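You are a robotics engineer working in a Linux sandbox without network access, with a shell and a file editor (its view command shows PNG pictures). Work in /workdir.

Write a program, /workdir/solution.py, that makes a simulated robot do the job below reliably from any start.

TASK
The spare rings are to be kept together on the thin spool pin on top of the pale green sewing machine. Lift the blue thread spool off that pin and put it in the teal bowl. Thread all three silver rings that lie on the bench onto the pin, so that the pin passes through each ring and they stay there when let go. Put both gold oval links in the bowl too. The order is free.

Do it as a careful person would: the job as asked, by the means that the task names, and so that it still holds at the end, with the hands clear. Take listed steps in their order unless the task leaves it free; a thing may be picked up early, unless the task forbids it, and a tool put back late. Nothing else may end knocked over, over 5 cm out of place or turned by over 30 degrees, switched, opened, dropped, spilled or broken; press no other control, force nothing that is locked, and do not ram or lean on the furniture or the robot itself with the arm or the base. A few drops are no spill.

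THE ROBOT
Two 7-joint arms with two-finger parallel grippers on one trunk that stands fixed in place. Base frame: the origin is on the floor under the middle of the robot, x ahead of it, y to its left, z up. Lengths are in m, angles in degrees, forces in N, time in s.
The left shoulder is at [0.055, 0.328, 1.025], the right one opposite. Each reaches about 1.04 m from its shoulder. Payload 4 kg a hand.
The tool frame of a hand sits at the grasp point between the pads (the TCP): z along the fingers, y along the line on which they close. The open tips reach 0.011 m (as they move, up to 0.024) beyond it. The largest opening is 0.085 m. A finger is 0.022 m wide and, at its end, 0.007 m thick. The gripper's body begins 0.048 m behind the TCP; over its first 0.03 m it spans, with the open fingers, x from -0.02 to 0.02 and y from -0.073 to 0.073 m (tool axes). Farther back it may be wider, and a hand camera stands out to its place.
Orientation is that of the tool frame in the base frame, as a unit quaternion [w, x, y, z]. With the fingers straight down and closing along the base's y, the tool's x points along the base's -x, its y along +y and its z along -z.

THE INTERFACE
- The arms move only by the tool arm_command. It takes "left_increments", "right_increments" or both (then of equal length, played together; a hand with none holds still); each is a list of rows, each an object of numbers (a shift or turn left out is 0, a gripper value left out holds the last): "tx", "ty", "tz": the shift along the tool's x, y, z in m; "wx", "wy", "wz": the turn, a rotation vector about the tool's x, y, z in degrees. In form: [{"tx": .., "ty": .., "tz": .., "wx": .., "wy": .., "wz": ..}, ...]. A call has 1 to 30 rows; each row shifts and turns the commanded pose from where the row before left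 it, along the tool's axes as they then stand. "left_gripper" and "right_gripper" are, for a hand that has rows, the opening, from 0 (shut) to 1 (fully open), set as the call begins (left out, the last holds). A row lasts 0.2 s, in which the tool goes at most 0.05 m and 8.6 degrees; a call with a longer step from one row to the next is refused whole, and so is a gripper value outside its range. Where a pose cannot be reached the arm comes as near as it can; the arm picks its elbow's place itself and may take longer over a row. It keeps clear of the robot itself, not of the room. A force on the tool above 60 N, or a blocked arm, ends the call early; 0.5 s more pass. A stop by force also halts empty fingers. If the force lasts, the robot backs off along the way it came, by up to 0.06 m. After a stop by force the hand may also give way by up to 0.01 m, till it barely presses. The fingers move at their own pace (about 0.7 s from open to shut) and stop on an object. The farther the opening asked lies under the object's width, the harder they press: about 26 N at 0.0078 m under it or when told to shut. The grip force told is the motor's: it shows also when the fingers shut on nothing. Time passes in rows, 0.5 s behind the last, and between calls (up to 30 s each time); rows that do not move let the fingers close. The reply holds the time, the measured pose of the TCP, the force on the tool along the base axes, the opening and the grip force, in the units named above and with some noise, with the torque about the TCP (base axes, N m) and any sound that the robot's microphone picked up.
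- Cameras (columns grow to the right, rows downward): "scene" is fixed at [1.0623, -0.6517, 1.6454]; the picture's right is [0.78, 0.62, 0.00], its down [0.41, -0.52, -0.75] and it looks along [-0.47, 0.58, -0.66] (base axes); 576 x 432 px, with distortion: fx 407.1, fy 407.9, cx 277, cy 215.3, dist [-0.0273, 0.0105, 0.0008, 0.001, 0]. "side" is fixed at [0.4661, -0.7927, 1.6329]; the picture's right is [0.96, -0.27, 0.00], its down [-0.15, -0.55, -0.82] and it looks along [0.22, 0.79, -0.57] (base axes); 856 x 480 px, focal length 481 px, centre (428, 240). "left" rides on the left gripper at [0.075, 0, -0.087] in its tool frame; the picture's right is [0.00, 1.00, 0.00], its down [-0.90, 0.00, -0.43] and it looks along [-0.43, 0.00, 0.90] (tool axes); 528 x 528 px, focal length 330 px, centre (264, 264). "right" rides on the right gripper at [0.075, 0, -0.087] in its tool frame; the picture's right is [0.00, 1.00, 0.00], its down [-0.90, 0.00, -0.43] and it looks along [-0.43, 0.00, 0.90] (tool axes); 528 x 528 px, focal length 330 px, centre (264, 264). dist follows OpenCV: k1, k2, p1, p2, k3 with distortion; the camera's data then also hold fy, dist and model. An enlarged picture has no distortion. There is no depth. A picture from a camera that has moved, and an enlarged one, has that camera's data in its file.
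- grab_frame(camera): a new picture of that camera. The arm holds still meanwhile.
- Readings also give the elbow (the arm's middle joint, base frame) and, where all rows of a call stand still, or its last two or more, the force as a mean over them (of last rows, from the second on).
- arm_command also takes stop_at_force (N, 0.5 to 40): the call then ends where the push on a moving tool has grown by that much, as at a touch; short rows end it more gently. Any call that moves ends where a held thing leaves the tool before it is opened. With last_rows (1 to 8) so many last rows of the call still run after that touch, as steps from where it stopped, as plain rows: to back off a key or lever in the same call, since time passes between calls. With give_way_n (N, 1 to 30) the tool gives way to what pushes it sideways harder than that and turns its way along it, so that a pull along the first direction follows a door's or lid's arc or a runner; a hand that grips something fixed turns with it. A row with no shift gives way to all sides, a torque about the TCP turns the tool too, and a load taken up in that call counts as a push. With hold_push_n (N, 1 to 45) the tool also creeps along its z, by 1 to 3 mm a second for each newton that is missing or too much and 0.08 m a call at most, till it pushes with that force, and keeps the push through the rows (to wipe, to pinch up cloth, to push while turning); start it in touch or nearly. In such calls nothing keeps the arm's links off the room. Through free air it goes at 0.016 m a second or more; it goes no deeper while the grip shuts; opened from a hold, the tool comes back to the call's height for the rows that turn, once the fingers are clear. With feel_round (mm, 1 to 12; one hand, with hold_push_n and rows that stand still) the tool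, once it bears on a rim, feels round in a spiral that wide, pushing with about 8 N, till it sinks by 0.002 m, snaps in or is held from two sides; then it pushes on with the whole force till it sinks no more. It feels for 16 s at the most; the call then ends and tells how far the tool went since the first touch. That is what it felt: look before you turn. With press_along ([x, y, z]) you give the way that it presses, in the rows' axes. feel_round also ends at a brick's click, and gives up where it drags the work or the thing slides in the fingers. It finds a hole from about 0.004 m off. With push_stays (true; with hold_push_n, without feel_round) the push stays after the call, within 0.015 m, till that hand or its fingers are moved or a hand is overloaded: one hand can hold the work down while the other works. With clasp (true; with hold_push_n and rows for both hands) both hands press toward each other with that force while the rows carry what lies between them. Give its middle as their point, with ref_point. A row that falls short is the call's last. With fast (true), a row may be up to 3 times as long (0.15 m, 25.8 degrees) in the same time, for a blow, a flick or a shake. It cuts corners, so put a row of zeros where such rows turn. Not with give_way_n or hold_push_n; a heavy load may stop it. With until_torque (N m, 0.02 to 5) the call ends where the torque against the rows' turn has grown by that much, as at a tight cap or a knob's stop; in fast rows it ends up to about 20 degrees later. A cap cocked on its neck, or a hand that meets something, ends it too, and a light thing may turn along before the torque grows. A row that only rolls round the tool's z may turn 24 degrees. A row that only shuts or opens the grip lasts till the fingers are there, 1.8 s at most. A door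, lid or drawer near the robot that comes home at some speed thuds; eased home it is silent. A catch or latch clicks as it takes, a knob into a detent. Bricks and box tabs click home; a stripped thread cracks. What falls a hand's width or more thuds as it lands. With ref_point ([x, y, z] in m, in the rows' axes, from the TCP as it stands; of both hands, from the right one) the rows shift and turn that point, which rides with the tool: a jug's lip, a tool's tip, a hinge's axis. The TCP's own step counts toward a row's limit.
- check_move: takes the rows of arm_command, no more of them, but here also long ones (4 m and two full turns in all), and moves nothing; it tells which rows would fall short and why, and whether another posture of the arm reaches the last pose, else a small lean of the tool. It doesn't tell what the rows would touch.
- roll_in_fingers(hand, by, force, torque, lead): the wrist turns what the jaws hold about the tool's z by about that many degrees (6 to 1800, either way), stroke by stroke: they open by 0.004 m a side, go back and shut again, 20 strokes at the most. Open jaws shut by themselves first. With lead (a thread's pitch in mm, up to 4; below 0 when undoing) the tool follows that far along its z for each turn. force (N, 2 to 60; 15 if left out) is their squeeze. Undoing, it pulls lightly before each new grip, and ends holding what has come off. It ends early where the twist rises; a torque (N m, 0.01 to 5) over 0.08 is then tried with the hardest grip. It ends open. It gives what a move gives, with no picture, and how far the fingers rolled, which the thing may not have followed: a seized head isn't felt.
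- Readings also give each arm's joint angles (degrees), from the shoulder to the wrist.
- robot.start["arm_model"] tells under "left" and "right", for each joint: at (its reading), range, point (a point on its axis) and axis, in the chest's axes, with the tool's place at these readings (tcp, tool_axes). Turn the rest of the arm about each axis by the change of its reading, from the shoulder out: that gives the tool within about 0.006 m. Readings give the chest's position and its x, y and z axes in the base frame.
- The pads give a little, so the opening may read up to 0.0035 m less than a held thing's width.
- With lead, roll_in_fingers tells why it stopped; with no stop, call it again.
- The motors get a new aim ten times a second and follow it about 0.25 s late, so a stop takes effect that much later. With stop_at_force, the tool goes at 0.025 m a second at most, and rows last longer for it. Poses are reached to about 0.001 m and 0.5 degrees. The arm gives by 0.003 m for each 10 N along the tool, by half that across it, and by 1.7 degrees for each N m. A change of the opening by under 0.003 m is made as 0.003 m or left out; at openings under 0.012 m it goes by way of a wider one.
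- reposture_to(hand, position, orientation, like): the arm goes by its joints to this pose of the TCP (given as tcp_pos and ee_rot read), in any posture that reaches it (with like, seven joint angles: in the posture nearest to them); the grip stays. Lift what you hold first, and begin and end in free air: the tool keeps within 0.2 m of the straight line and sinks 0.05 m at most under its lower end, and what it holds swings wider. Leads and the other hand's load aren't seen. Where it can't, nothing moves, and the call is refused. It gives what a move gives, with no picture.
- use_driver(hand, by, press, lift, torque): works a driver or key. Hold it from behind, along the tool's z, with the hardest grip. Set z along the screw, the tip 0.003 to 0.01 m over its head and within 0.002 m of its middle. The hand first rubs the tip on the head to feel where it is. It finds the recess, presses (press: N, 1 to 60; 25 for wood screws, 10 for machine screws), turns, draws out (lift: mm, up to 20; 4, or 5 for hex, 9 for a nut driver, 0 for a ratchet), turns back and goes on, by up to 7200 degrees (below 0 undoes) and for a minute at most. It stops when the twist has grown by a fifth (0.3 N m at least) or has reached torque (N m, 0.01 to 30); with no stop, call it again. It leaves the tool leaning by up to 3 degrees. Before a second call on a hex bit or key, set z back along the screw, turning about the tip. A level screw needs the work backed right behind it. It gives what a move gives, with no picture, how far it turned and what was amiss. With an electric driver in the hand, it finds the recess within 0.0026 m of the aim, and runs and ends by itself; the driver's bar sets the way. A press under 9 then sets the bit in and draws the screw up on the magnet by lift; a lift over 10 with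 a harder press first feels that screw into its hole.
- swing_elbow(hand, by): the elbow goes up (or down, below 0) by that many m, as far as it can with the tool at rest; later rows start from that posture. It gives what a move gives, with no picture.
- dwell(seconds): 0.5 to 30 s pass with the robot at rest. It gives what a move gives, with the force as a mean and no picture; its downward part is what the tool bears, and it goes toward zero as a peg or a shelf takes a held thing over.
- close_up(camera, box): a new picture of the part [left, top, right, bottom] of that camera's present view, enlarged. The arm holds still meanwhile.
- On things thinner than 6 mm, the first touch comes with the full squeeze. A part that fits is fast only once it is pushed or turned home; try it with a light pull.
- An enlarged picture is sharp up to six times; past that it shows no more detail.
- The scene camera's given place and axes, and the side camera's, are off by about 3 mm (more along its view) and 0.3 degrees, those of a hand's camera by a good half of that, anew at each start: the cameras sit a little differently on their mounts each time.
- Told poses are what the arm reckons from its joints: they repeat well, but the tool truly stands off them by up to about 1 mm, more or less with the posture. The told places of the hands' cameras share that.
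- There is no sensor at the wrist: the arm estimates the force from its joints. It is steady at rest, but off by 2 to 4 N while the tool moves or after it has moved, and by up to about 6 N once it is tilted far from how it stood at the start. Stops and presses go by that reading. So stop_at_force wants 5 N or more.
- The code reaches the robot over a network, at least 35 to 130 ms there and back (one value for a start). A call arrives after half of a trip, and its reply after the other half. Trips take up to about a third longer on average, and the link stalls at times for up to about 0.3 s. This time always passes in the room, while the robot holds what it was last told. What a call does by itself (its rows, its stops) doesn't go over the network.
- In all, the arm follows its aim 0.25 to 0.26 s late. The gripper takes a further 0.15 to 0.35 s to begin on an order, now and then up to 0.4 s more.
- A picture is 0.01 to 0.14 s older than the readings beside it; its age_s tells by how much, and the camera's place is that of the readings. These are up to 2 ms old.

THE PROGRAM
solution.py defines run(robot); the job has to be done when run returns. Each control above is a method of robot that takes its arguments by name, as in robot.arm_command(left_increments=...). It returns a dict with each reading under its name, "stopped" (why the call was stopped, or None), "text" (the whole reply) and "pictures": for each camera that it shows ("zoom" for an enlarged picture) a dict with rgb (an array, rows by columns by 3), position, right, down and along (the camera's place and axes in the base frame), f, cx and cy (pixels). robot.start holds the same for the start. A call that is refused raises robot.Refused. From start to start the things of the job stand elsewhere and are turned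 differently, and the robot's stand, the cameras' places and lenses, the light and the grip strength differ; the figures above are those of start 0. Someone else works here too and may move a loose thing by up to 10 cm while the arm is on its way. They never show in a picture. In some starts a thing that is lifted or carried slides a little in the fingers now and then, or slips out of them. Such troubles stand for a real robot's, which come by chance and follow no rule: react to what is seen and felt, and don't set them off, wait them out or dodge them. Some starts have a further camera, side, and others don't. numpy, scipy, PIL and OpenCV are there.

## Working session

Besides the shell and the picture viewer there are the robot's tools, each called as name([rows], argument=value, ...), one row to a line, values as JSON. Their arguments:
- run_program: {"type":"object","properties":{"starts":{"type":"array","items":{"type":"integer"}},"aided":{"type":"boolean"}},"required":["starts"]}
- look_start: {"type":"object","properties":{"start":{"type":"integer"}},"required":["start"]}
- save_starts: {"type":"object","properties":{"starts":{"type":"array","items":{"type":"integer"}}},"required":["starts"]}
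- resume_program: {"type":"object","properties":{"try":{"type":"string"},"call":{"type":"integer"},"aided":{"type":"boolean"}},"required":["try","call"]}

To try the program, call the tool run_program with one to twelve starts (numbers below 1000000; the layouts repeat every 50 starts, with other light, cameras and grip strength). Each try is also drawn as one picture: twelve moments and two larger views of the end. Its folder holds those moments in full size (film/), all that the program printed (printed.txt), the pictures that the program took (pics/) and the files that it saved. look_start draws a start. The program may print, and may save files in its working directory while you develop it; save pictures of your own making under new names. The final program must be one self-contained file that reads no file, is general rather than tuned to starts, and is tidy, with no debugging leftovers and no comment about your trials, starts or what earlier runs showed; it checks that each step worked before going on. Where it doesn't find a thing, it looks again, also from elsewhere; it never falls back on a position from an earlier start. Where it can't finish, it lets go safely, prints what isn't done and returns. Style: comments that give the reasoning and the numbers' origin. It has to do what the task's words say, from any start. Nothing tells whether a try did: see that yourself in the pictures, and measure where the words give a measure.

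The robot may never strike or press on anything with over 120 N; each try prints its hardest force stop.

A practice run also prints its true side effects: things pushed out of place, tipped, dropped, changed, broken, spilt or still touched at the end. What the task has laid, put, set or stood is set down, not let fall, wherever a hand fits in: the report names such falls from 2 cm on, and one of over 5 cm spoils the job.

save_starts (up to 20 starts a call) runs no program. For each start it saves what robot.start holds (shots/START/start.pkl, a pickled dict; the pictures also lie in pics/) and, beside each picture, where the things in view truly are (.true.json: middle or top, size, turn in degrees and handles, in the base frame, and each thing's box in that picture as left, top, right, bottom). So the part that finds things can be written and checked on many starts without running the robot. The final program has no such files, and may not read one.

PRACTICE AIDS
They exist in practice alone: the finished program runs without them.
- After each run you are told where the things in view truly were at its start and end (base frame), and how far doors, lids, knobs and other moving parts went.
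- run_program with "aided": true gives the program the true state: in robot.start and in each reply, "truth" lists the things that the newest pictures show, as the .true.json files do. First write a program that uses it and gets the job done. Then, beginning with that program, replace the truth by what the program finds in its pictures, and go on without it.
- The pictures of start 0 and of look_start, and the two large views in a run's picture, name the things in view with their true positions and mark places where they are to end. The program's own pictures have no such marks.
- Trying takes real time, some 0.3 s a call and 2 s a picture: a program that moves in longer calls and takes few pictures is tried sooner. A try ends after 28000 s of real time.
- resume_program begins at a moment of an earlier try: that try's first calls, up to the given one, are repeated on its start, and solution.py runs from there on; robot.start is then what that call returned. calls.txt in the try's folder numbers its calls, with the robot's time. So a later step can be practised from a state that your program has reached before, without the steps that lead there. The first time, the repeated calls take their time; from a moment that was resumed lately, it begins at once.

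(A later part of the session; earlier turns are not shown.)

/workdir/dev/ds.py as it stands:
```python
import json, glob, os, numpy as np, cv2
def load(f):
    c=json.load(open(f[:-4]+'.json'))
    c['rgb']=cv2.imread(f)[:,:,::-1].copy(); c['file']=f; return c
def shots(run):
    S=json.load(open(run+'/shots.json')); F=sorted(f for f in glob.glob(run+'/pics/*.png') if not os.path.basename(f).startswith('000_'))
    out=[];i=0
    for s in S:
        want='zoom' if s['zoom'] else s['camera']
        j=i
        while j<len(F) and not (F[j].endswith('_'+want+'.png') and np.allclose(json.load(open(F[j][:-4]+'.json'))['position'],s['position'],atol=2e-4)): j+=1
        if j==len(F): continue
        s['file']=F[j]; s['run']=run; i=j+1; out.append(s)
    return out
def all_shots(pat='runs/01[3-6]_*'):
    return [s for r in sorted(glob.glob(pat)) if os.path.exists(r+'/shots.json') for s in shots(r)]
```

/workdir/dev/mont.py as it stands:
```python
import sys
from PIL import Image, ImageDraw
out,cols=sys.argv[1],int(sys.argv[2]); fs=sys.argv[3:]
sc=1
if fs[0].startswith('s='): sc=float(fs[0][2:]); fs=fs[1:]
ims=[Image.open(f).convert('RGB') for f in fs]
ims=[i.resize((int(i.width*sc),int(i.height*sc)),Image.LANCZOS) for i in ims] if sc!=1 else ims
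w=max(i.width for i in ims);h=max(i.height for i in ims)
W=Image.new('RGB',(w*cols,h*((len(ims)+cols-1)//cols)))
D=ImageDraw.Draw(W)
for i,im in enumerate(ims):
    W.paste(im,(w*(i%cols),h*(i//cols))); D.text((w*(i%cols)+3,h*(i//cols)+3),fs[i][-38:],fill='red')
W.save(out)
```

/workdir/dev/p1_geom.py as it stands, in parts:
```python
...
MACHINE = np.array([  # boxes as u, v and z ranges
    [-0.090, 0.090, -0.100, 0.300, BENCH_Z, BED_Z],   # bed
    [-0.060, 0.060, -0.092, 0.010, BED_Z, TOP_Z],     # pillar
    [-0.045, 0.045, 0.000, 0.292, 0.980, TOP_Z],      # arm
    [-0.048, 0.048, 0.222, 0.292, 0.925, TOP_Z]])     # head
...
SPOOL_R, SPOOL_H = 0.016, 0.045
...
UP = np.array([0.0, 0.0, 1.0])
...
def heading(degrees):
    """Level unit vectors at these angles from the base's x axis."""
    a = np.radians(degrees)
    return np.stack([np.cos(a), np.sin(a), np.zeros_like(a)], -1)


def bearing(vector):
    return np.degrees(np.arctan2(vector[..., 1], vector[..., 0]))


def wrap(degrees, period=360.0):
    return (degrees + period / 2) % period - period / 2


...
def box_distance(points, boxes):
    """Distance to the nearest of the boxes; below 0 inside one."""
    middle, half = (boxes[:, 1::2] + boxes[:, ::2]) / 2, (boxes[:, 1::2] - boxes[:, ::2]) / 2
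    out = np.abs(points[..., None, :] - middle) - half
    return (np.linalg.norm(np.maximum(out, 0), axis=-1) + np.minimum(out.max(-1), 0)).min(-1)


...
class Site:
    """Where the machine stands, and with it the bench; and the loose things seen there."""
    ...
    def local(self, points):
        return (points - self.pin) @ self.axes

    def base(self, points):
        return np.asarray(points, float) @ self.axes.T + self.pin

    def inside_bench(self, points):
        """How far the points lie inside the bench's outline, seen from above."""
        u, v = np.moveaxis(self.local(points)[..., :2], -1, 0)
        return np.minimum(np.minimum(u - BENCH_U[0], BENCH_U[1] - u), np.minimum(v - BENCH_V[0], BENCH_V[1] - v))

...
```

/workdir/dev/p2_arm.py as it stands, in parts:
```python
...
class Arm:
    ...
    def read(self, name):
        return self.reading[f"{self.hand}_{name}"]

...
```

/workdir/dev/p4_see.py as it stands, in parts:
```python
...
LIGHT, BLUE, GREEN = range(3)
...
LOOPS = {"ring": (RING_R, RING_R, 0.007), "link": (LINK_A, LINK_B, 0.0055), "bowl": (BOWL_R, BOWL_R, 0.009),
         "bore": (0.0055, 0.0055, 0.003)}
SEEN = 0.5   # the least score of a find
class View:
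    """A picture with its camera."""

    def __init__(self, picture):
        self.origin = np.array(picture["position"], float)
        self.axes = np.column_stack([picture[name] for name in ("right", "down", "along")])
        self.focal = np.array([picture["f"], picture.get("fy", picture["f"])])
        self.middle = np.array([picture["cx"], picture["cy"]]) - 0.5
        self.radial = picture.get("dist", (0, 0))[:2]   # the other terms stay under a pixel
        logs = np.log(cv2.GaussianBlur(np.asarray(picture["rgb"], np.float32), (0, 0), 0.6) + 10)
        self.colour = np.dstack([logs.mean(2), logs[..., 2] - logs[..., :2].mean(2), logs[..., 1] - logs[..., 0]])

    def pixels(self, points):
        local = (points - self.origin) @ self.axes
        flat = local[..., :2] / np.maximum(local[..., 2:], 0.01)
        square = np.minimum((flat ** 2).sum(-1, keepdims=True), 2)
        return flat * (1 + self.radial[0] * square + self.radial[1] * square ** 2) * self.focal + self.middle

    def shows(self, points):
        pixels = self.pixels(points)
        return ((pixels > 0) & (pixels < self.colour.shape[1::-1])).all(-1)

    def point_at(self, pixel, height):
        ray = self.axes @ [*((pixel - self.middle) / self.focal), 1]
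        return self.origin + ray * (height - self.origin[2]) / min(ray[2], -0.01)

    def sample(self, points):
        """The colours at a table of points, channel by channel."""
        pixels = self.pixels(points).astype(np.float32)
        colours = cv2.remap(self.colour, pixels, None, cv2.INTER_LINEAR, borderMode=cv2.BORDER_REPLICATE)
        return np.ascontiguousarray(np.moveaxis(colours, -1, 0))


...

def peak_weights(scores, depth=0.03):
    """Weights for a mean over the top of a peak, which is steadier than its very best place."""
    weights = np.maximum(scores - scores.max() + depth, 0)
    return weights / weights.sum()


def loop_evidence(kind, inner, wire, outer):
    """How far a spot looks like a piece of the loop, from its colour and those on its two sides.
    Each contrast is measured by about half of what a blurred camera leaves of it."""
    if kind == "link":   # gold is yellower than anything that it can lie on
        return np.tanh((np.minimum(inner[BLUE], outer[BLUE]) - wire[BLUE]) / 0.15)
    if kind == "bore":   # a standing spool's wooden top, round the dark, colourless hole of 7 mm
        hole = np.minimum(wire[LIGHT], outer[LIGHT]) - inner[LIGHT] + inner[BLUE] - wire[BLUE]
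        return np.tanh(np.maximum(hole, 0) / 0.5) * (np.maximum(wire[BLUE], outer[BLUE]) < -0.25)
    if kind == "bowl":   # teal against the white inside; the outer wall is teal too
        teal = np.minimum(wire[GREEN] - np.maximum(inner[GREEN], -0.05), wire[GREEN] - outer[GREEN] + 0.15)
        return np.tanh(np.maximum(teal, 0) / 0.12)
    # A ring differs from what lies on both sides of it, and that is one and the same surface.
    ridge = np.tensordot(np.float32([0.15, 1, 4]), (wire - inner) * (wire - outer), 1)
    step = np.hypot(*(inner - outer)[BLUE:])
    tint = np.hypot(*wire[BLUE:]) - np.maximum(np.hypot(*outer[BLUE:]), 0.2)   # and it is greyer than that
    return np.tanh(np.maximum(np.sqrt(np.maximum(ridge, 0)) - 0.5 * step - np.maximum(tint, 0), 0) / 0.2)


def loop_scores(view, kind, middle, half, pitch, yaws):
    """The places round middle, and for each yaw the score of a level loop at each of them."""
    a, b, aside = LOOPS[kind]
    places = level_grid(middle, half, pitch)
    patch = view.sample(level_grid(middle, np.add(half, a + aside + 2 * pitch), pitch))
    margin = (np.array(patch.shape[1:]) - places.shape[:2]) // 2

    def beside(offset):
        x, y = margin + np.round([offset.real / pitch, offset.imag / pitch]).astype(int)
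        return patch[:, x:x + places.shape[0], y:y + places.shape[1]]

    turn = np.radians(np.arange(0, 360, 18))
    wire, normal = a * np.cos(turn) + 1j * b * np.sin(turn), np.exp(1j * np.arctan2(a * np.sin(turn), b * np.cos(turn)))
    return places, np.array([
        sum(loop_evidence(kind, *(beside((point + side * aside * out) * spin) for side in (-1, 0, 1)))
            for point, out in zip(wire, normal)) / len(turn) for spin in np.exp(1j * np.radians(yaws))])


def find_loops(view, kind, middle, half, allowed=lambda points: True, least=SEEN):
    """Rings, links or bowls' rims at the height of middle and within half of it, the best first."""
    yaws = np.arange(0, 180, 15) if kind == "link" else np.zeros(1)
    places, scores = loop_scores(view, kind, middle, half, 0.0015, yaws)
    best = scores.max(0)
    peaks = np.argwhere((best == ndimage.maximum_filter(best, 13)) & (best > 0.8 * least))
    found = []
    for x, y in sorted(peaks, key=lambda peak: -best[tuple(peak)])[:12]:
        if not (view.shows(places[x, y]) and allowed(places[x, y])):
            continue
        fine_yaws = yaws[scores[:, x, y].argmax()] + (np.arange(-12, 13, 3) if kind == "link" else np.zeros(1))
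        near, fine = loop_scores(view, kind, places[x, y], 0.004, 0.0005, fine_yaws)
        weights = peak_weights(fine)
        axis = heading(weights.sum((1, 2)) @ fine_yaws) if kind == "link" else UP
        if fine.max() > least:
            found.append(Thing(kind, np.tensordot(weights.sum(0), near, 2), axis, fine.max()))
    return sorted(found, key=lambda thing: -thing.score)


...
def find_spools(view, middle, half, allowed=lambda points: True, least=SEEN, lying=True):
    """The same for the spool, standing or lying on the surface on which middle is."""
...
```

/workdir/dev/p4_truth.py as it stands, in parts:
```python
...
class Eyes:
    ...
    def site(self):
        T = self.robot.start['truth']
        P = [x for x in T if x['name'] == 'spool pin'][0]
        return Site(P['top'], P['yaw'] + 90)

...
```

```bash
cd /workdir; cat > dev/t_loop.py <<'E'
import numpy as np; np.set_printoptions(suppress=True,linewidth=170)
import sys,time,collections; sys.path.insert(0,'dev')
from ds import *
for p in ('p1_geom','p4_see'): exec(open(f'dev/{p}.py').read())
A=all_shots(sys.argv[1] if len(sys.argv)>1 else 'runs/01[34]_*')
pins={s['run']:t for s in A for t in s['truth'] if t['name']=='spool pin'}
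NAME={'ring':'harness ring','link':'hook link','bowl':'bowl'}; Z={'ring':0.803,'link':0.802,'bowl':0.860}
R=collections.defaultdict(list); FP=collections.defaultdict(list); t0=time.time();n=0
for s in A:
    if s['tag'] not in ('survey','pre ring','pre link','hover','over bowl link','after bowl link','over bowl spool') or not s['truth']: continue
    v=View(load(s['file'])); site=Site(pins[s['run']]['top'],pins[s['run']]['yaw']+90); n+=1
    for kind in NAME:
        if 'bowl' in s['tag'] and kind!='bowl': continue
        mid=v.point_at(np.array([264,200.]),Z[kind]); half=0.42 if s['tag']=='survey' else 0.2
        F=find_loops(v,kind,mid,half,lambda p: site.inside_bench(p)>0,least=0.15)
        T=[t for t in s['truth'] if t['name']==NAME[kind] and 'centre' in t]
        for t in T:
            p=np.array([*t['centre'][:2],Z[kind]]); px=v.pixels(p); m=v.focal[0]*(0.06 if kind=='bowl' else 0.028)/np.linalg.norm(p-v.origin)
            if kind!='bowl' and abs(t['centre'][2]-Z[kind])>0.0015: continue
            mine=('pre' in s['tag'] or s['tag']=='hover') and kind!='bowl' and abs(px[0]-264)<20 and 230<px[1]<400
            if not (mine or ('bowl' in s['tag']) or (m<px[0]<528-m and m<px[1]<300-m)): continue
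            if np.abs(p-mid).max()>half: continue
            c=[f for f in F if np.linalg.norm(f.centre-p)<0.008]
            key=(kind,s['tag'].split()[0])
            if c: R[key].append([c[0].score,np.linalg.norm(c[0].centre-p)*1000,abs(wrap(bearing(c[0].axis)-t['yaw'],180)) if kind=='link' else 0])
            else: R[key].append([0,0,0])
            if R[key][-1][0]<0.55: print('LOW',kind,s['file'],px.round(),round(R[key][-1][0],2),site.local(p).round(2))
        for f in F:
            if all(np.linalg.norm(f.centre[:2]-t['centre'][:2])>0.008 for t in T): FP[kind,s['tag'].split()[0]].append((round(float(f.score),2),s['file'][5:],v.pixels(f.centre).round().tolist()))
for k in sorted(R):
    r=np.array(R[k]); print(k,len(r),'score',np.percentile(r[:,0],[0,5,50]).round(2),'err',np.percentile(r[:,1],[50,100]).round(1),'yaw',r[:,2].max().round(1))
for k in sorted(FP): print('FP',k,sorted(FP[k],reverse=True)[:3])
print((time.time()-t0)/n,'s a picture')
E
python3 dev/t_loop.py
```

```text
LOW link runs/014_start23/pics/017_left.png [262. 337.] 0.36 [-0.12 -0.05  0.8 ]
LOW bowl runs/014_start8/pics/027_right.png [264. 257.] 0.53 [-0.27  0.26  0.86]
LOW bowl runs/014_start8/pics/033_right.png [263. 259.] 0.53 [-0.27  0.26  0.86]
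('bowl', 'after') 19 score [0.53 0.77 0.85] err [1.5 5.3] yaw 0.0
('bowl', 'over') 28 score [0.53 0.75 0.82] err [1.5 3.2] yaw 0.0
('bowl', 'pre') 4 score [0.68 0.71 0.93] err [2.3 3.1] yaw 0.0
('bowl', 'survey') 4 score [0.98 0.98 0.98] err [1.1 3.7] yaw 0.0
('link', 'hover') 18 score [0.36 0.9  1.  ] err [1.6 3.2] yaw 1.5
('link', 'pre') 27 score [0.88 0.98 1.  ] err [1.9 4.1] yaw 4.0
('link', 'survey') 15 score [0.72 0.79 0.94] err [2.5 3.9] yaw 1.6
('ring', 'hover') 30 score [0.99 0.99 1.  ] err [2.2 5.5] yaw 0.0
('ring', 'pre') 48 score [0.95 0.99 1.  ] err [2.9 7.5] yaw 0.0
('ring', 'survey') 53 score [0.93 0.98 0.99] err [2.1 5.3] yaw 0.0
FP ('bowl', 'after') [(0.44, '014_start7/pics/052_right.png', [269.0, 415.0]), (0.43, '014_start7/pics/071_right.png', [269.0, 417.0]), (0.4, '014_start7/pics/071_right.png', [287.0, 424.0])]
FP ('bowl', 'hover') [(0.39, '014_start9/pics/112_right.png', [302.0, 258.0]), (0.36, '014_start9/pics/094_right.png', [176.0, 355.0]), (0.35, '014_start9/pics/094_right.png', [279.0, 433.0])]
FP ('bowl', 'over') [(0.37, '014_start7/pics/065_right.png', [300.0, 446.0]), (0.37, '014_start7/pics/046_right.png', [301.0, 452.0]), (0.36, '014_start7/pics/086_left.png', [269.0, 435.0])]
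FP ('bowl', 'pre') [(0.49, '014_start9/pics/092_right.png', [271.0, 379.0]), (0.47, '014_start9/pics/128_right.png', [270.0, 381.0]), (0.43, '014_start7/pics/114_right.png', [268.0, 402.0])]
FP ('bowl', 'survey') [(0.31, '014_start9/pics/009_right.png', [410.0, 250.0]), (0.3, '014_start9/pics/138_right.png', [410.0, 240.0]), (0.3, '014_start9/pics/138_right.png', [394.0, 242.0])]
FP ('link', 'hover') [(0.52, '014_start7/pics/096_left.png', [107.0, 30.0]), (0.51, '014_start5/pics/018_left.png', [38.0, 136.0]), (0.48, '014_start23/pics/017_left.png', [131.0, 475.0])]
FP ('link', 'pre') [(0.62, '013_start0/pics/103_right.png', [462.0, 116.0]), (0.58, '014_start4/pics/107_right.png', [483.0, 299.0]), (0.57, '013_start28/pics/106_left.png', [404.0, 230.0])]
FP ('link', 'survey') [(0.56, '014_start4/pics/132_right.png', [360.0, 197.0]), (0.56, '014_start4/pics/099_right.png', [356.0, 200.0]), (0.54, '014_start6/pics/009_right.png', [358.0, 197.0])]
FP ('ring', 'hover') [(0.72, '014_start7/pics/096_left.png', [114.0, 27.0]), (0.71, '014_start5/pics/018_left.png', [25.0, 157.0]), (0.65, '014_start6/pics/080_left.png', [181.0, 8.0])]
FP ('ring', 'pre') [(0.97, '013_start28/pics/106_left.png', [402.0, 247.0]), (0.94, '014_start4/pics/107_right.png', [487.0, 318.0]), (0.88, '014_start5/pics/016_left.png', [101.0, 166.0])]
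FP ('ring', 'survey') [(1.0, '013_start0/pics/142_right.png', [442.0, 203.0]), (1.0, '013_start0/pics/111_right.png', [441.0, 203.0]), (1.0, '013_start0/pics/025_right.png', [441.0, 202.0])]
0.22704382503733916 s a picture
```

```bash
cd /workdir; python3 - <<'E'
s=open('dev/p4_see.py').read()
s=s.replace('''"bore": (0.0055, 0.0055, 0.003)}''','''"bore": (0.0055, 0.0055, 0.003), "rosette": (0.038, 0.038, 0.028)}''')
s=s.replace('''    if kind == "bowl":   #''','''    if kind == "rosette":   # red or blue pleats round a white button
        return np.float32(((wire[BLUE] > 0.3) | (wire[GREEN] < -0.5)) & (np.hypot(*inner[BLUE:]) < 0.3))
    if kind == "bowl":   #''')
s=s.replace('''def loop_evidence(''','''def eased(contrast, half):
    """From 0 towards 1 as a contrast grows; 0.5 at half."""
    contrast = np.maximum(contrast, 0)
    return contrast / (contrast + half)


def loop_evidence(''')
s=s.replace("np.tanh((np.minimum(inner[BLUE], outer[BLUE]) - wire[BLUE]) / 0.15)","eased(np.minimum(inner[BLUE], outer[BLUE]) - wire[BLUE], 0.08)")
s=s.replace("np.tanh(np.maximum(hole, 0) / 0.5)","eased(hole, 0.2)")
s=s.replace("np.tanh(np.maximum(teal, 0) / 0.12)","eased(teal, 0.06)")
s=s.replace("np.tanh(np.maximum(np.sqrt(np.maximum(ridge, 0)) - 0.5 * step - np.maximum(tint, 0), 0) / 0.2)","eased(np.sqrt(np.maximum(ridge, 0)) - 0.5 * step - np.maximum(tint, 0), 0.1)")
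s=s.replace("def peak_weights(scores, depth=0.03)","def peak_weights(scores, depth=0.02)")
open('dev/p4_see.py','w').write(s)
s=open('dev/t_loop.py').read()
s=s.replace("    for kind in NAME:\n","""    mid=v.point_at(np.array([264,200.]),0.806); ROS=find_loops(v,'rosette',mid,0.42 if s['tag']=='survey' else 0.25,lambda p: site.inside_bench(p)>0,least=0.4)
    for r in ROS: RS.append([*site.local(r.centre)[:2],r.score])
    for kind in NAME:
""")
s=s.replace("lambda p: site.inside_bench(p)>0,least=0.15","lambda p: site.inside_bench(p)>0 and all(np.linalg.norm((p-r.centre)[:2])>0.03 for r in ROS),least=0.15")
s=s.replace("t0=time.time();n=0","t0=time.time();n=0;RS=[];MINE=collections.defaultdict(list)")
s=s.replace("            else: R[key]","""            if c and mine: MINE[key].append((c[0].centre-p)@np.array([heading(s['aim'][3]),heading(s['aim'][3]+90)]).T*1000)
            if not c: R[key]""")
s+='''
for k in sorted(MINE): m=np.array(MINE[k]); print('mine',k,m.mean(0).round(1),m.std(0).round(1),np.abs(m).max(0).round(1))
RS=np.array(RS); bad=[r for r in RS if min(np.hypot(r[0]+.21,r[1]+.32),np.hypot(r[0]+.21,r[1]+.45))>0.012]; print(len(RS),np.array(bad).round(2)[:8])
'''
open('dev/t_loop.py','w').write(s)
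E
python3 dev/t_loop.py
```

```text
LOW link runs/014_start23/pics/017_left.png [262. 337.] 0.44 [-0.12 -0.05  0.8 ]
LOW bowl runs/014_start8/pics/027_right.png [264. 257.] 0.5 [-0.27  0.26  0.86]
LOW bowl runs/014_start8/pics/033_right.png [263. 259.] 0.49 [-0.27  0.26  0.86]
('bowl', 'after') 19 score [0.49 0.67 0.75] err [1.4 5.8] yaw 0.0
('bowl', 'over') 28 score [0.5  0.65 0.73] err [1.5 3.2] yaw 0.0
('bowl', 'pre') 4 score [0.62 0.64 0.79] err [2.2 3. ] yaw 0.0
('bowl', 'survey') 4 score [0.82 0.82 0.82] err [1.1 3.7] yaw 0.0
('link', 'hover') 18 score [0.44 0.8  0.89] err [1.5 3.2] yaw 1.5
('link', 'pre') 27 score [0.79 0.84 0.87] err [1.9 4.1] yaw 3.3
('link', 'survey') 15 score [0.62 0.68 0.78] err [2.6 4. ] yaw 1.5
('ring', 'hover') 30 score [0.85 0.86 0.87] err [2.4 5.8] yaw 0.0
('ring', 'pre') 48 score [0.83 0.85 0.87] err [2.9 7.5] yaw 0.0
('ring', 'survey') 53 score [0.79 0.83 0.85] err [2.  5.3] yaw 0.0
FP ('bowl', 'after') [(0.41, '014_start7/pics/052_right.png', [269.0, 415.0]), (0.4, '014_start7/pics/052_right.png', [272.0, 451.0]), (0.38, '014_start7/pics/071_right.png', [287.0, 425.0])]
FP ('bowl', 'hover') [(0.36, '014_start9/pics/112_right.png', [302.0, 258.0]), (0.35, '014_start9/pics/094_right.png', [177.0, 353.0]), (0.33, '014_start9/pics/147_right.png', [-0.0, 222.0])]
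FP ('bowl', 'over') [(0.38, '014_start7/pics/086_left.png', [269.0, 434.0]), (0.37, '014_start7/pics/065_right.png', [254.0, 450.0]), (0.36, '014_start7/pics/086_left.png', [266.0, 450.0])]
FP ('bowl', 'pre') [(0.44, '014_start9/pics/092_right.png', [271.0, 379.0]), (0.43, '014_start9/pics/128_right.png', [269.0, 381.0]), (0.42, '014_start7/pics/114_right.png', [267.0, 402.0])]
FP ('bowl', 'survey') [(0.29, '014_start9/pics/120_right.png', [116.0, 69.0]), (0.28, '014_start9/pics/009_right.png', [410.0, 249.0]), (0.27, '014_start9/pics/138_right.png', [410.0, 249.0])]
FP ('link', 'hover') [(0.45, '014_start23/pics/017_left.png', [131.0, 475.0]), (0.41, '014_start5/pics/018_left.png', [460.0, 487.0]), (0.4, '014_start8/pics/020_right.png', [56.0, 490.0])]
FP ('link', 'pre') [(0.49, '014_start9/pics/052_left.png', [88.0, 8.0]), (0.46, '014_start9/pics/052_left.png', [83.0, 19.0]), (0.46, '014_start4/pics/107_right.png', [463.0, 516.0])]
FP ('link', 'survey') [(0.47, '014_start4/pics/009_right.png', [454.0, 185.0]), (0.47, '013_start0/pics/111_right.png', [453.0, 188.0]), (0.47, '013_start0/pics/008_right.png', [448.0, 183.0])]
FP ('ring', 'hover') [(0.48, '014_start9/pics/018_left.png', [307.0, 348.0]), (0.47, '014_start9/pics/112_right.png', [265.0, 88.0]), (0.46, '014_start9/pics/147_right.png', [335.0, 26.0])]
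FP ('ring', 'pre') [(0.56, '014_start6/pics/098_right.png', [334.0, 450.0]), (0.52, '014_start9/pics/052_left.png', [93.0, 11.0]), (0.5, '013_start28/pics/013_left.png', [140.0, 476.0])]
FP ('ring', 'survey') [(0.87, '014_start22/pics/009_left.png', [440.0, 205.0]), (0.87, '013_start28/pics/008_left.png', [440.0, 203.0]), (0.86, '014_start9/pics/138_right.png', [444.0, 200.0])]
0.2886800447249795 s a picture
mine ('link', 'hover') [0.3 0.3] [1.  1.5] [2.7 2.8]
mine ('link', 'pre') [0.4 0.4] [1.2 1.5] [2.6 3.1]
mine ('ring', 'hover') [1.4 0.7] [1.  1.5] [3.6 3.4]
mine ('ring', 'pre') [1.7 0.6] [1.7 1.5] [4.2 4.2]
343 [[-0.16 -0.45  0.9 ]
 [-0.16 -0.32  0.9 ]
 [-0.16 -0.32  0.9 ]
 [-0.16 -0.45  0.9 ]
 [-0.16 -0.45  0.9 ]
 [-0.16 -0.32  0.9 ]
 [-0.16 -0.32  0.9 ]
 [-0.16 -0.32  0.9 ]]
```

```bash
cd /workdir; python3 - <<'E'
import sys; sys.path.insert(0,'dev')
from ds import *
import subprocess
for p in ('p1_geom','p4_see'): exec(open(f'dev/{p}.py').read())
subprocess.run('python3 dev/mont.py /tmp/m.png 4 s=0.8 runs/014_start8/pics/027_right.png runs/014_start23/pics/017_left.png runs/014_start9/pics/092_right.png runs/014_start9/pics/052_left.png'.split())
A=all_shots('runs/01[34]_*'); pins={s['run']:t for s in A for t in s['truth'] if t['name']=='spool pin'}
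for run in pins:
    s=[s for s in A if s['run']==run and s['tag']=='survey'][0]; v=View(load(s['file'])); site=Site(pins[run]['top'],pins[run]['yaw']+90)
    o=''
    for vv in (-.32,-.45):
        c=site.base([-0.16,vv,0.806])
        for r in (0.01,0.036,0.041): o+=' %s'%np.median(v.sample((c+r*heading(np.arange(0,360,10.)))[None])[1:,0],axis=1).round(2)
    print(run[5:],o)
E
```

```text
013_start0  [-0.14 -0.05] [0.64 0.32] [0.62 0.32] [-0.09 -0.03] [-0.39 -0.76] [-0.56 -0.9 ]
013_start28  [-0.09 -0.04] [0.58 0.26] [0.56 0.25] [-0.09 -0.04] [-0.43 -0.74] [-0.58 -0.68]
014_start22  [0.03 0.04] [0.76 0.4 ] [0.69 0.3 ] [0.04 0.04] [-0.35 -0.79] [-0.46 -0.61]
014_start23  [-0.12 -0.04] [0.57 0.29] [0.58 0.3 ] [-0.13 -0.04] [-0.42 -0.69] [-0.6  -0.91]
014_start4  [-0.13 -0.07] [0.66 0.31] [0.62 0.27] [-0.11 -0.06] [-0.35 -0.67] [-0.57 -0.92]
014_start5  [-0.07  0.  ] [0.58 0.31] [0.54 0.21] [-0.08 -0.  ] [-0.42 -0.69] [-0.56 -0.83]
014_start6  [-0.17 -0.06] [0.55 0.28] [0.57 0.3 ] [-0.17 -0.06] [-0.46 -0.73] [-0.62 -0.94]
014_start7  [0.02 0.04] [0.59 0.29] [0.69 0.32] [-0.01  0.03] [-0.25 -0.52] [-0.47 -0.75]
014_start8  [-0.13 -0.07] [0.43 0.18] [0.51 0.19] [-0.2  -0.11] [-0.28 -0.41] [-0.51 -0.61]
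014_start9  [0.03 0.05] [0.71 0.37] [0.76 0.37] [0.03 0.05] [-0.23 -0.58] [-0.39 -0.75]
```

View /tmp/m.png

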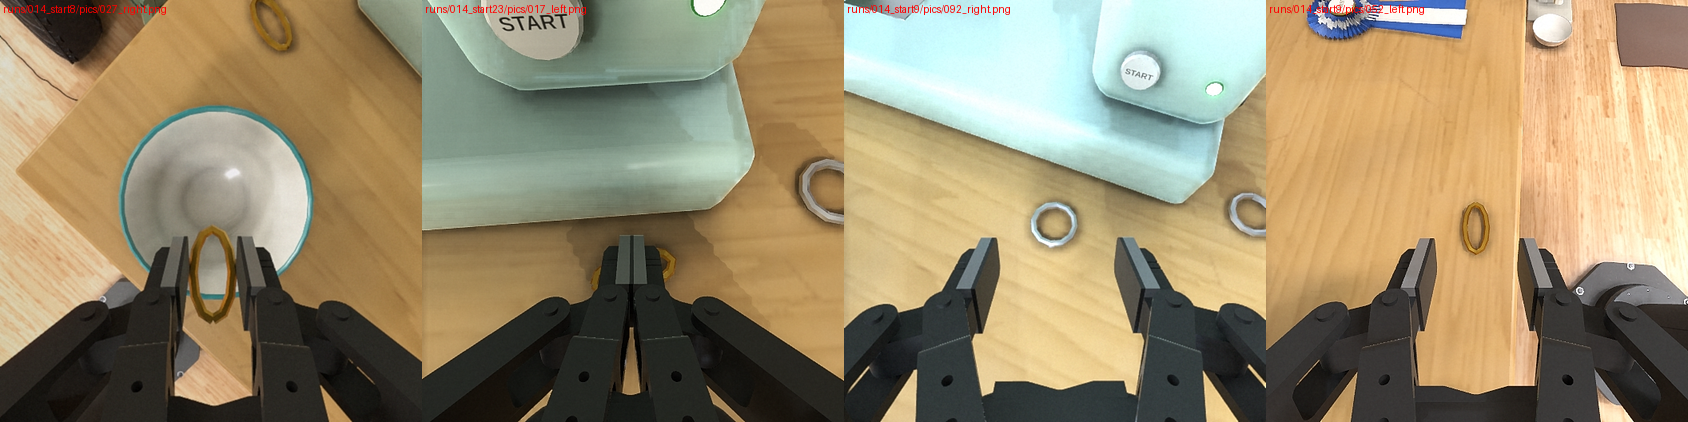

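```bash
cd /workdir; python3 - <<'E'
s=open('dev/p4_see.py').read()
s=s.replace('"rosette": (0.038, 0.038, 0.028)','"rosette": (0.040, 0.040, 0.030)').replace("wire[GREEN] < -0.5","wire[GREEN] < -0.42")
s=s.replace('''        teal = np.minimum(wire[GREEN] - np.maximum(inner[GREEN], -0.05), wire[GREEN] - outer[GREEN] + 0.15)
        return eased(teal, 0.06)''','''        teal = np.minimum(wire[GREEN] - inner[GREEN], wire[GREEN] - outer[GREEN] + 0.15)
        return eased(teal, 0.06) * (inner[BLUE] > -0.3) * (inner[LIGHT] > 4.3)''')
s=s.replace('''    margin = (np.array(patch''','''    if kind == "bowl":   # its rim is 3 mm wide and as much out of round
        patch[GREEN] = ndimage.maximum_filter(patch[GREEN], round(0.0045 / pitch))
    margin = (np.array(patch''')
s=s.replace('''    def __init__(self, picture):
        self.origin''','''    def __init__(self, picture, on_hand=False):
        self.on_hand = on_hand
        self.origin''')
s=s.replace('''        pixels = self.pixels(points)
        return ((pixels > 0) & (pixels < self.colour.shape[1::-1])).all(-1)''','''        pixels = self.pixels(points)
        # A hand's own fingers fill its picture from 5 degrees under the middle on, but for a strip between them.
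        across, down = np.moveaxis((pixels - self.middle) / self.focal, -1, 0)
        fingers = (down > 0.09) & ((np.abs(across) > 0.1) | (down > 0.45)) & self.on_hand
        return ((pixels > 0) & (pixels < self.colour.shape[1::-1])).all(-1) & ~fingers''')
s=s.replace('''    peaks = np.argwhere((best == ndimage.maximum_filter(best, 13)) & (best > 0.8 * least))
    found = []
    for x, y in sorted(peaks, key=lambda peak: -best[tuple(peak)])[:12]:
        if not (view.shows(places[x, y]) and allowed(places[x, y])):
            continue
''','''    peaks = np.argwhere((best == ndimage.maximum_filter(best, 13)) & (best > 0.8 * least) & view.shows(places))
    found = []
    for x, y in sorted(peaks, key=lambda peak: -best[tuple(peak)]):
        if not allowed(places[x, y]) or any(np.linalg.norm(places[x, y] - thing.centre) < 0.012 for thing in found):
            continue
''')
s=s.replace("near, fine = loop_scores(view, kind, places[x, y], 0.004, 0.0005, fine_yaws)","near, fine = loop_scores(view, kind, places[x, y], 0.005, 0.0005, fine_yaws)")
open('dev/p4_see.py','w').write(s)
s=open('dev/t_loop.py').read()
s=s.replace("View(load(s['file']))","View(load(s['file']),True)").replace("r[0]+.21","r[0]+.16").replace("least=0.15","least=0.3")
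open('dev/t_loop.py','w').write(s)
E
python3 dev/t_loop.py | cut -c1-200; cat > dev/t_top.py <<'E'
import numpy as np; np.set_printoptions(suppress=True,linewidth=170)
import sys,time,collections; sys.path.insert(0,'dev')
from ds import *
for p in ('p1_geom','p4_see'): exec(open(f'dev/{p}.py').read())
A=all_shots('runs/01[34]_*')
pins={s['run']:t for s in A for t in s['truth'] if t['name']=='spool pin'}
last=None
for s in A:
    if s['tag'] not in ('after pin ring','after pin zoom','pre spool') or not s['truth']: continue
    v=View(load(s['file']),True); site=Site(pins[s['run']]['top'],pins[s['run']]['yaw']+90)
    T=[t['centre'] for t in s['truth'] if t['name']=='harness ring' and t['centre'][2]>1]
    z=max([t[2] for t in T]+[1.073])
    F=find_loops(v,'ring',site.pin+z*UP,0.05 if s['zoom'] else 0.2,lambda p: box_distance(site.local(p),MACHINE)<0.02,least=0.2)
    if s['run']!=last: print(); print(s['run'][5:],end=' '); last=s['run']
    print('|',len(T),' '.join('%.2f@%.0f'%(f.score,np.linalg.norm((f.centre-site.pin)[:2])*1000) for f in F[:2]),end=' ')
E
python3 dev/t_top.py
```

```text
LOW link runs/014_start23/pics/017_left.png [262. 337.] 0.44 [-0.12 -0.05  0.8 ]
('bowl', 'after') 19 score [0.78 0.8  0.83] err [2.1 4.2] yaw 0.0
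('bowl', 'over') 28 score [0.62 0.67 0.74] err [2.2 5.6] yaw 0.0
('bowl', 'pre') 4 score [0.85 0.85 0.86] err [2.3 3.2] yaw 0.0
('bowl', 'survey') 4 score [0.85 0.86 0.86] err [1.1 3.8] yaw 0.0
('link', 'hover') 18 score [0.44 0.8  0.89] err [1.5 3.2] yaw 1.5
('link', 'pre') 27 score [0.79 0.84 0.87] err [1.9 4.1] yaw 3.3
('link', 'survey') 15 score [0.62 0.68 0.78] err [2.6 4. ] yaw 1.5
('ring', 'hover') 30 score [0.85 0.86 0.87] err [2.4 5.8] yaw 0.0
('ring', 'pre') 48 score [0.83 0.85 0.87] err [2.9 7.5] yaw 0.0
('ring', 'survey') 53 score [0.79 0.83 0.85] err [2.  5.3] yaw 0.0
FP ('link', 'hover') [(0.38, '014_start6/pics/039_right.png', [57.0, 96.0]), (0.36, '014_start9/pics/130_right.png', [121.0, 35.0]), (0.35, '014_start9/pics/165_right.png', [7.0, 94.0])]
FP ('link', 'pre') [(0.45, '014_start7/pics/134_left.png', [13.0, 292.0]), (0.44, '014_start9/pics/128_right.png', [177.0, 105.0]), (0.44, '013_start28/pics/090_left.png', [19.0, 157.0])]
FP ('link', 'survey') [(0.5, '014_start6/pics/009_right.png', [450.0, 183.0]), (0.47, '014_start4/pics/009_right.png', [454.0, 185.0]), (0.47, '013_start0/pics/111_right.png', [453.0, 188.0])]
FP ('ring', 'hover') [(0.47, '014_start9/pics/112_right.png', [265.0, 88.0]), (0.46, '014_start9/pics/147_right.png', [335.0, 26.0]), (0.46, '014_start4/pics/081_right.png', [188.0, 89.0])]
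FP ('ring', 'pre') [(0.48, '014_start4/pics/107_right.png', [241.0, 51.0]), (0.47, '014_start4/pics/079_right.png', [213.0, 120.0]), (0.47, '013_start28/pics/106_left.png', [435.0, 285.0])]
FP ('ring', 'survey') [(0.48, '014_start23/pics/009_left.png', [444.0, 226.0]), (0.47, '014_start22/pics/009_left.png', [439.0, 229.0]), (0.42, '014_start9/pics/141_left.png', [192.0, 256.0])]
0.38614319735032354 s a picture
mine ('link', 'hover') [0.3 0.3] [1.  1.5] [2.7 2.8]
mine ('link', 'pre') [0.4 0.4] [1.2 1.5] [2.6 3.1]
mine ('ring', 'hover') [1.4 0.7] [1.  1.5] [3.6 3.4]
mine ('ring', 'pre') [1.7 0.6] [1.7 1.5] [4.2 4.2]
131 [[-0.19 -0.46  0.45]
 [-0.26 -0.46  0.45]
 [-0.19 -0.44  0.45]
 [-0.26 -0.46  0.45]
 [-0.19 -0.46  0.45]
 [-0.21 -0.31  0.45]
 [-0.19 -0.33  0.45]
 [-0.19 -0.46  0.45]]

013_start0 | 0 0.33@5 0.29@101 | 1 0.74@3 0.31@123 | 1 0.75@2 0.26@35 | 2 0.72@4 0.32@119 | 2 0.70@4 0.24@27 
013_start28 | 0 0.29@112 0.21@109 | 1 0.74@2 0.32@110 | 1 0.76@2 0.24@25 | 2 0.74@0 0.36@108 | 2 0.74@1 0.30@27 | 3 0.69@0 0.36@105 | 3 0.67@1 0.26@30 
014_start22 | 0 0.35@106 0.25@19 | 1 0.70@2 0.40@102 | 1 0.72@2 0.33@30 | 2 0.71@3 0.37@98 | 2 0.73@3 0.30@31 | 3 0.67@4 0.34@28 | 3 0.68@3 0.30@22 
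014_start4 | 0 0.32@98 0.32@5 | 1 0.73@3 0.31@121 | 1 0.75@3 0.24@29 | 2 0.73@2 0.31@123 | 2 0.72@2 0.24@26 | 3 0.69@1 0.28@65 | 3 0.70@1 
014_start5 | 0 0.33@4 0.29@32 | 1 0.70@1 0.29@32 | 1 0.75@1 0.27@33 | 2 0.69@1 0.31@29 | 2 0.72@1 0.30@33 | 3 0.62@2 0.31@62 | 3 0.66@2 0.25@34 
014_start6 | 0 0.30@101 0.29@5 | 1 0.72@2 0.27@33 | 1 0.74@2 0.26@31 
014_start7 | 0 0.36@6 0.30@31 | 1 0.75@5 0.32@30 | 1 0.77@5 0.28@27 | 2 0.73@2 0.21@35 | 2 0.72@3 0.23@24 
014_start8 | 0 0.30@5 0.30@101 | 1 0.73@3 0.27@67 | 1 0.74@3 0.24@29 | 2 0.69@4 0.26@67 | 2 0.70@4 0.21@30 | 3 0.60@4 0.26@67 | 3 0.58@6 0.25@29 
014_start9 | 0 0.36@3 0.32@101 | 1 0.73@3 0.28@126 | 1 0.74@4 0.23@38 | 2 0.74@3 0.29@54 | 2 0.72@3 0.25@37 | 3 0.66@3 0.25@55 | 3 0.65@4 0.23@32 
```

```bash
cd /workdir; cat > dev/t_bowl.py <<'E'
import numpy as np; np.set_printoptions(suppress=True,linewidth=170)
import sys,time,collections; sys.path.insert(0,'dev')
from ds import *
for p in ('p1_geom','p4_see'): exec(open(f'dev/{p}.py').read())
A=all_shots('runs/01[3-6]_*')
pins={s['run']:t for s in A for t in s['truth'] if t['name']=='spool pin'}
def tr(s,n): return [t for t in s['truth'] if t['name']==n and 'centre' in t]
o=collections.defaultdict(str); t0=time.time()
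for s in A:
    if not s['truth']: continue
    if s['tag'].startswith('after bowl'):
        v=View(load(s['file']),True); b=np.array([*tr(s,'bowl')[0]['centre'][:2],0])
        if 'link' in s['tag']:
            F=find_loops(v,'link',b+0.808*UP,0.03,least=0.2); T=[t for t in tr(s,'hook link') if np.linalg.norm(np.array(t['centre'][:2])-b[:2])<0.05]
            o['link']+=' | %d: '%len(T)+' '.join('%.2f'%f.score for f in F[:2])
            F=find_spools(v,b+0.812*UP,0.03,least=-1); o['nospool']+=' %.2f'%(F[0].score if F else 0)
            F=find_loops(v,'ring',b+0.81*UP,0.04,least=0.2); o['noring']+=' %.2f'%(F[0].score if F else 0)
        else:
            F=find_spools(v,b+0.812*UP,0.03,least=-1); T=tr(s,'thread spool')[0]
            o['spool']+=' | %.2f e%.0f y%.0f t%d'%(F[0].score,np.linalg.norm(F[0].centre[:2]-T['centre'][:2])*1000,wrap(bearing(F[0].axis)-T['yaw']-90,180),T['tilt']) if F else ' | none'
            F=find_loops(v,'ring',b+0.81*UP,0.04,least=0.2); o['noring']+=' s%.2f'%(F[0].score if F else 0)
    if s['tag']=='survey' and s['run'][-1] in '4589' or (s['run'].endswith('016_start9') and s['tag']=='carry spool' and s['gap']>0.04):
        v=View(load(s['file']),True); site=Site(pins[s['run']]['top'],pins[s['run']]['yaw']+90); T=[t for t in tr(s,'thread spool') if t['centre'][2]<0.84]
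        mid=v.point_at(np.array([264,200.]),0.8); t1=time.time()
        F=find_spools(v,mid,0.4 if s['tag']=='survey' else 0.15,lambda p: site.inside_bench(p)>0,least=-1)
        if F:
            e=min([np.linalg.norm(F[0].centre[:2]-t['centre'][:2])*1000 for t in T]+[999])
            o['bench true' if e<15 else 'bench false']+=' %.2f'%F[0].score+('(%.0f)'%e if e<15 else '')
        F=find_loops(v,'bore',mid+SPOOL_H*UP,0.4 if s['tag']=='survey' else 0.15,lambda p: site.inside_bench(p)>0,least=0.3)
        if F: o['bore false']+=' %.2f'%F[0].score
        o['time']=str(max(float(o['time'] or 0),time.time()-t1))
for k in o: print(k,o[k])
E
python3 dev/t_bowl.py
```

```text
link  | 1: 0.91 | 2: 0.83 0.21 | 1: 0.92 0.25 | 2: 0.78 0.26 | 1: 0.91 0.20 | 2: 0.91 0.22 | 1: 0.91 | 1: 0.91 | 2: 0.78 0.38 | 1: 0.89 0.25 | 2: 0.88 0.26 | 1: 0.92 | 2: 0.92 0.26 | 1: 0.91 0.23 | 2: 0.78 0.24 | 1: 0.92 | 2: 0.69 0.32 | 1: 0.91 0.23 | 2: 0.87
nospool  0.00 0.00 0.00 0.00 0.00 0.00 0.00 0.00 0.00 0.00 0.00 0.00 0.00 0.00 0.00 0.00 0.00 0.00 0.00
noring  0.31 0.34 s0.28 0.31 0.30 s0.29 0.34 0.30 s0.28 0.30 0.38 0.33 s0.43 0.28 0.27 s0.33 0.31 0.32 s0.34 0.36 0.28 s0.30 0.29 0.30 s0.35 0.30 0.32 s0.44 s0.37 s0.36
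spool  | 0.44 e19 y15 t71 | none | -0.17 e2 y-63 t0 | 0.83 e2 y0 t90 | 0.77 e1 y2 t87 | 0.76 e2 y0 t90 | 0.80 e2 y1 t90 | 0.75 e1 y-6 t90 | 0.76 e2 y-2 t89 | 0.58 e3 y5 t90 | 0.65 e1 y-4 t90
bench false  0.62 0.59 0.62 0.61 0.59 0.61 0.63 0.60 -0.18 0.56 -0.54 0.60 0.59 0.59 0.58 0.60 0.59 0.59 0.60 -0.45 0.59 0.59 0.59 0.60 0.60 -0.19
bore false  0.70 0.58 0.68 0.40 0.68 0.80 0.67 0.78 0.62 0.41 0.66 0.45 0.66 0.34 0.61 0.53 0.62 0.43 0.62 0.39 0.62 0.34 0.62 0.38 0.59 0.40 0.63 0.41 0.63 0.38 0.61 0.43 0.62 0.51 0.63 0.55 0.63 0.45 0.65 0.48 0.62 0.50 0.62 0.46 0.61 0.52 0.61 0.49 0.58 0.49 0.58 0.45 0.56 0.47 0.63 0.52 0.61 0.56 0.62 0.52 0.67 0.45 0.67 0.48
time 0.41368627548217773
bench true  0.92(6) 0.92(6) 0.87(3) 0.89(3) 0.89(3) 0.79(2) 0.79(2) 0.80(2) 0.78(2) 0.80(1) 0.80(1) 0.80(1) 0.81(2) 0.92(1) 0.93(1) 0.84(1) 0.83(0) 0.89(1) 0.85(1) 0.91(1) 0.90(0) 0.90(1) 0.89(1) 0.94(3) 0.74(2) 0.95(3) 0.75(1) 0.94(2) 0.74(1) 0.94(3) 0.74(1) 0.95(2) 0.73(1)
```

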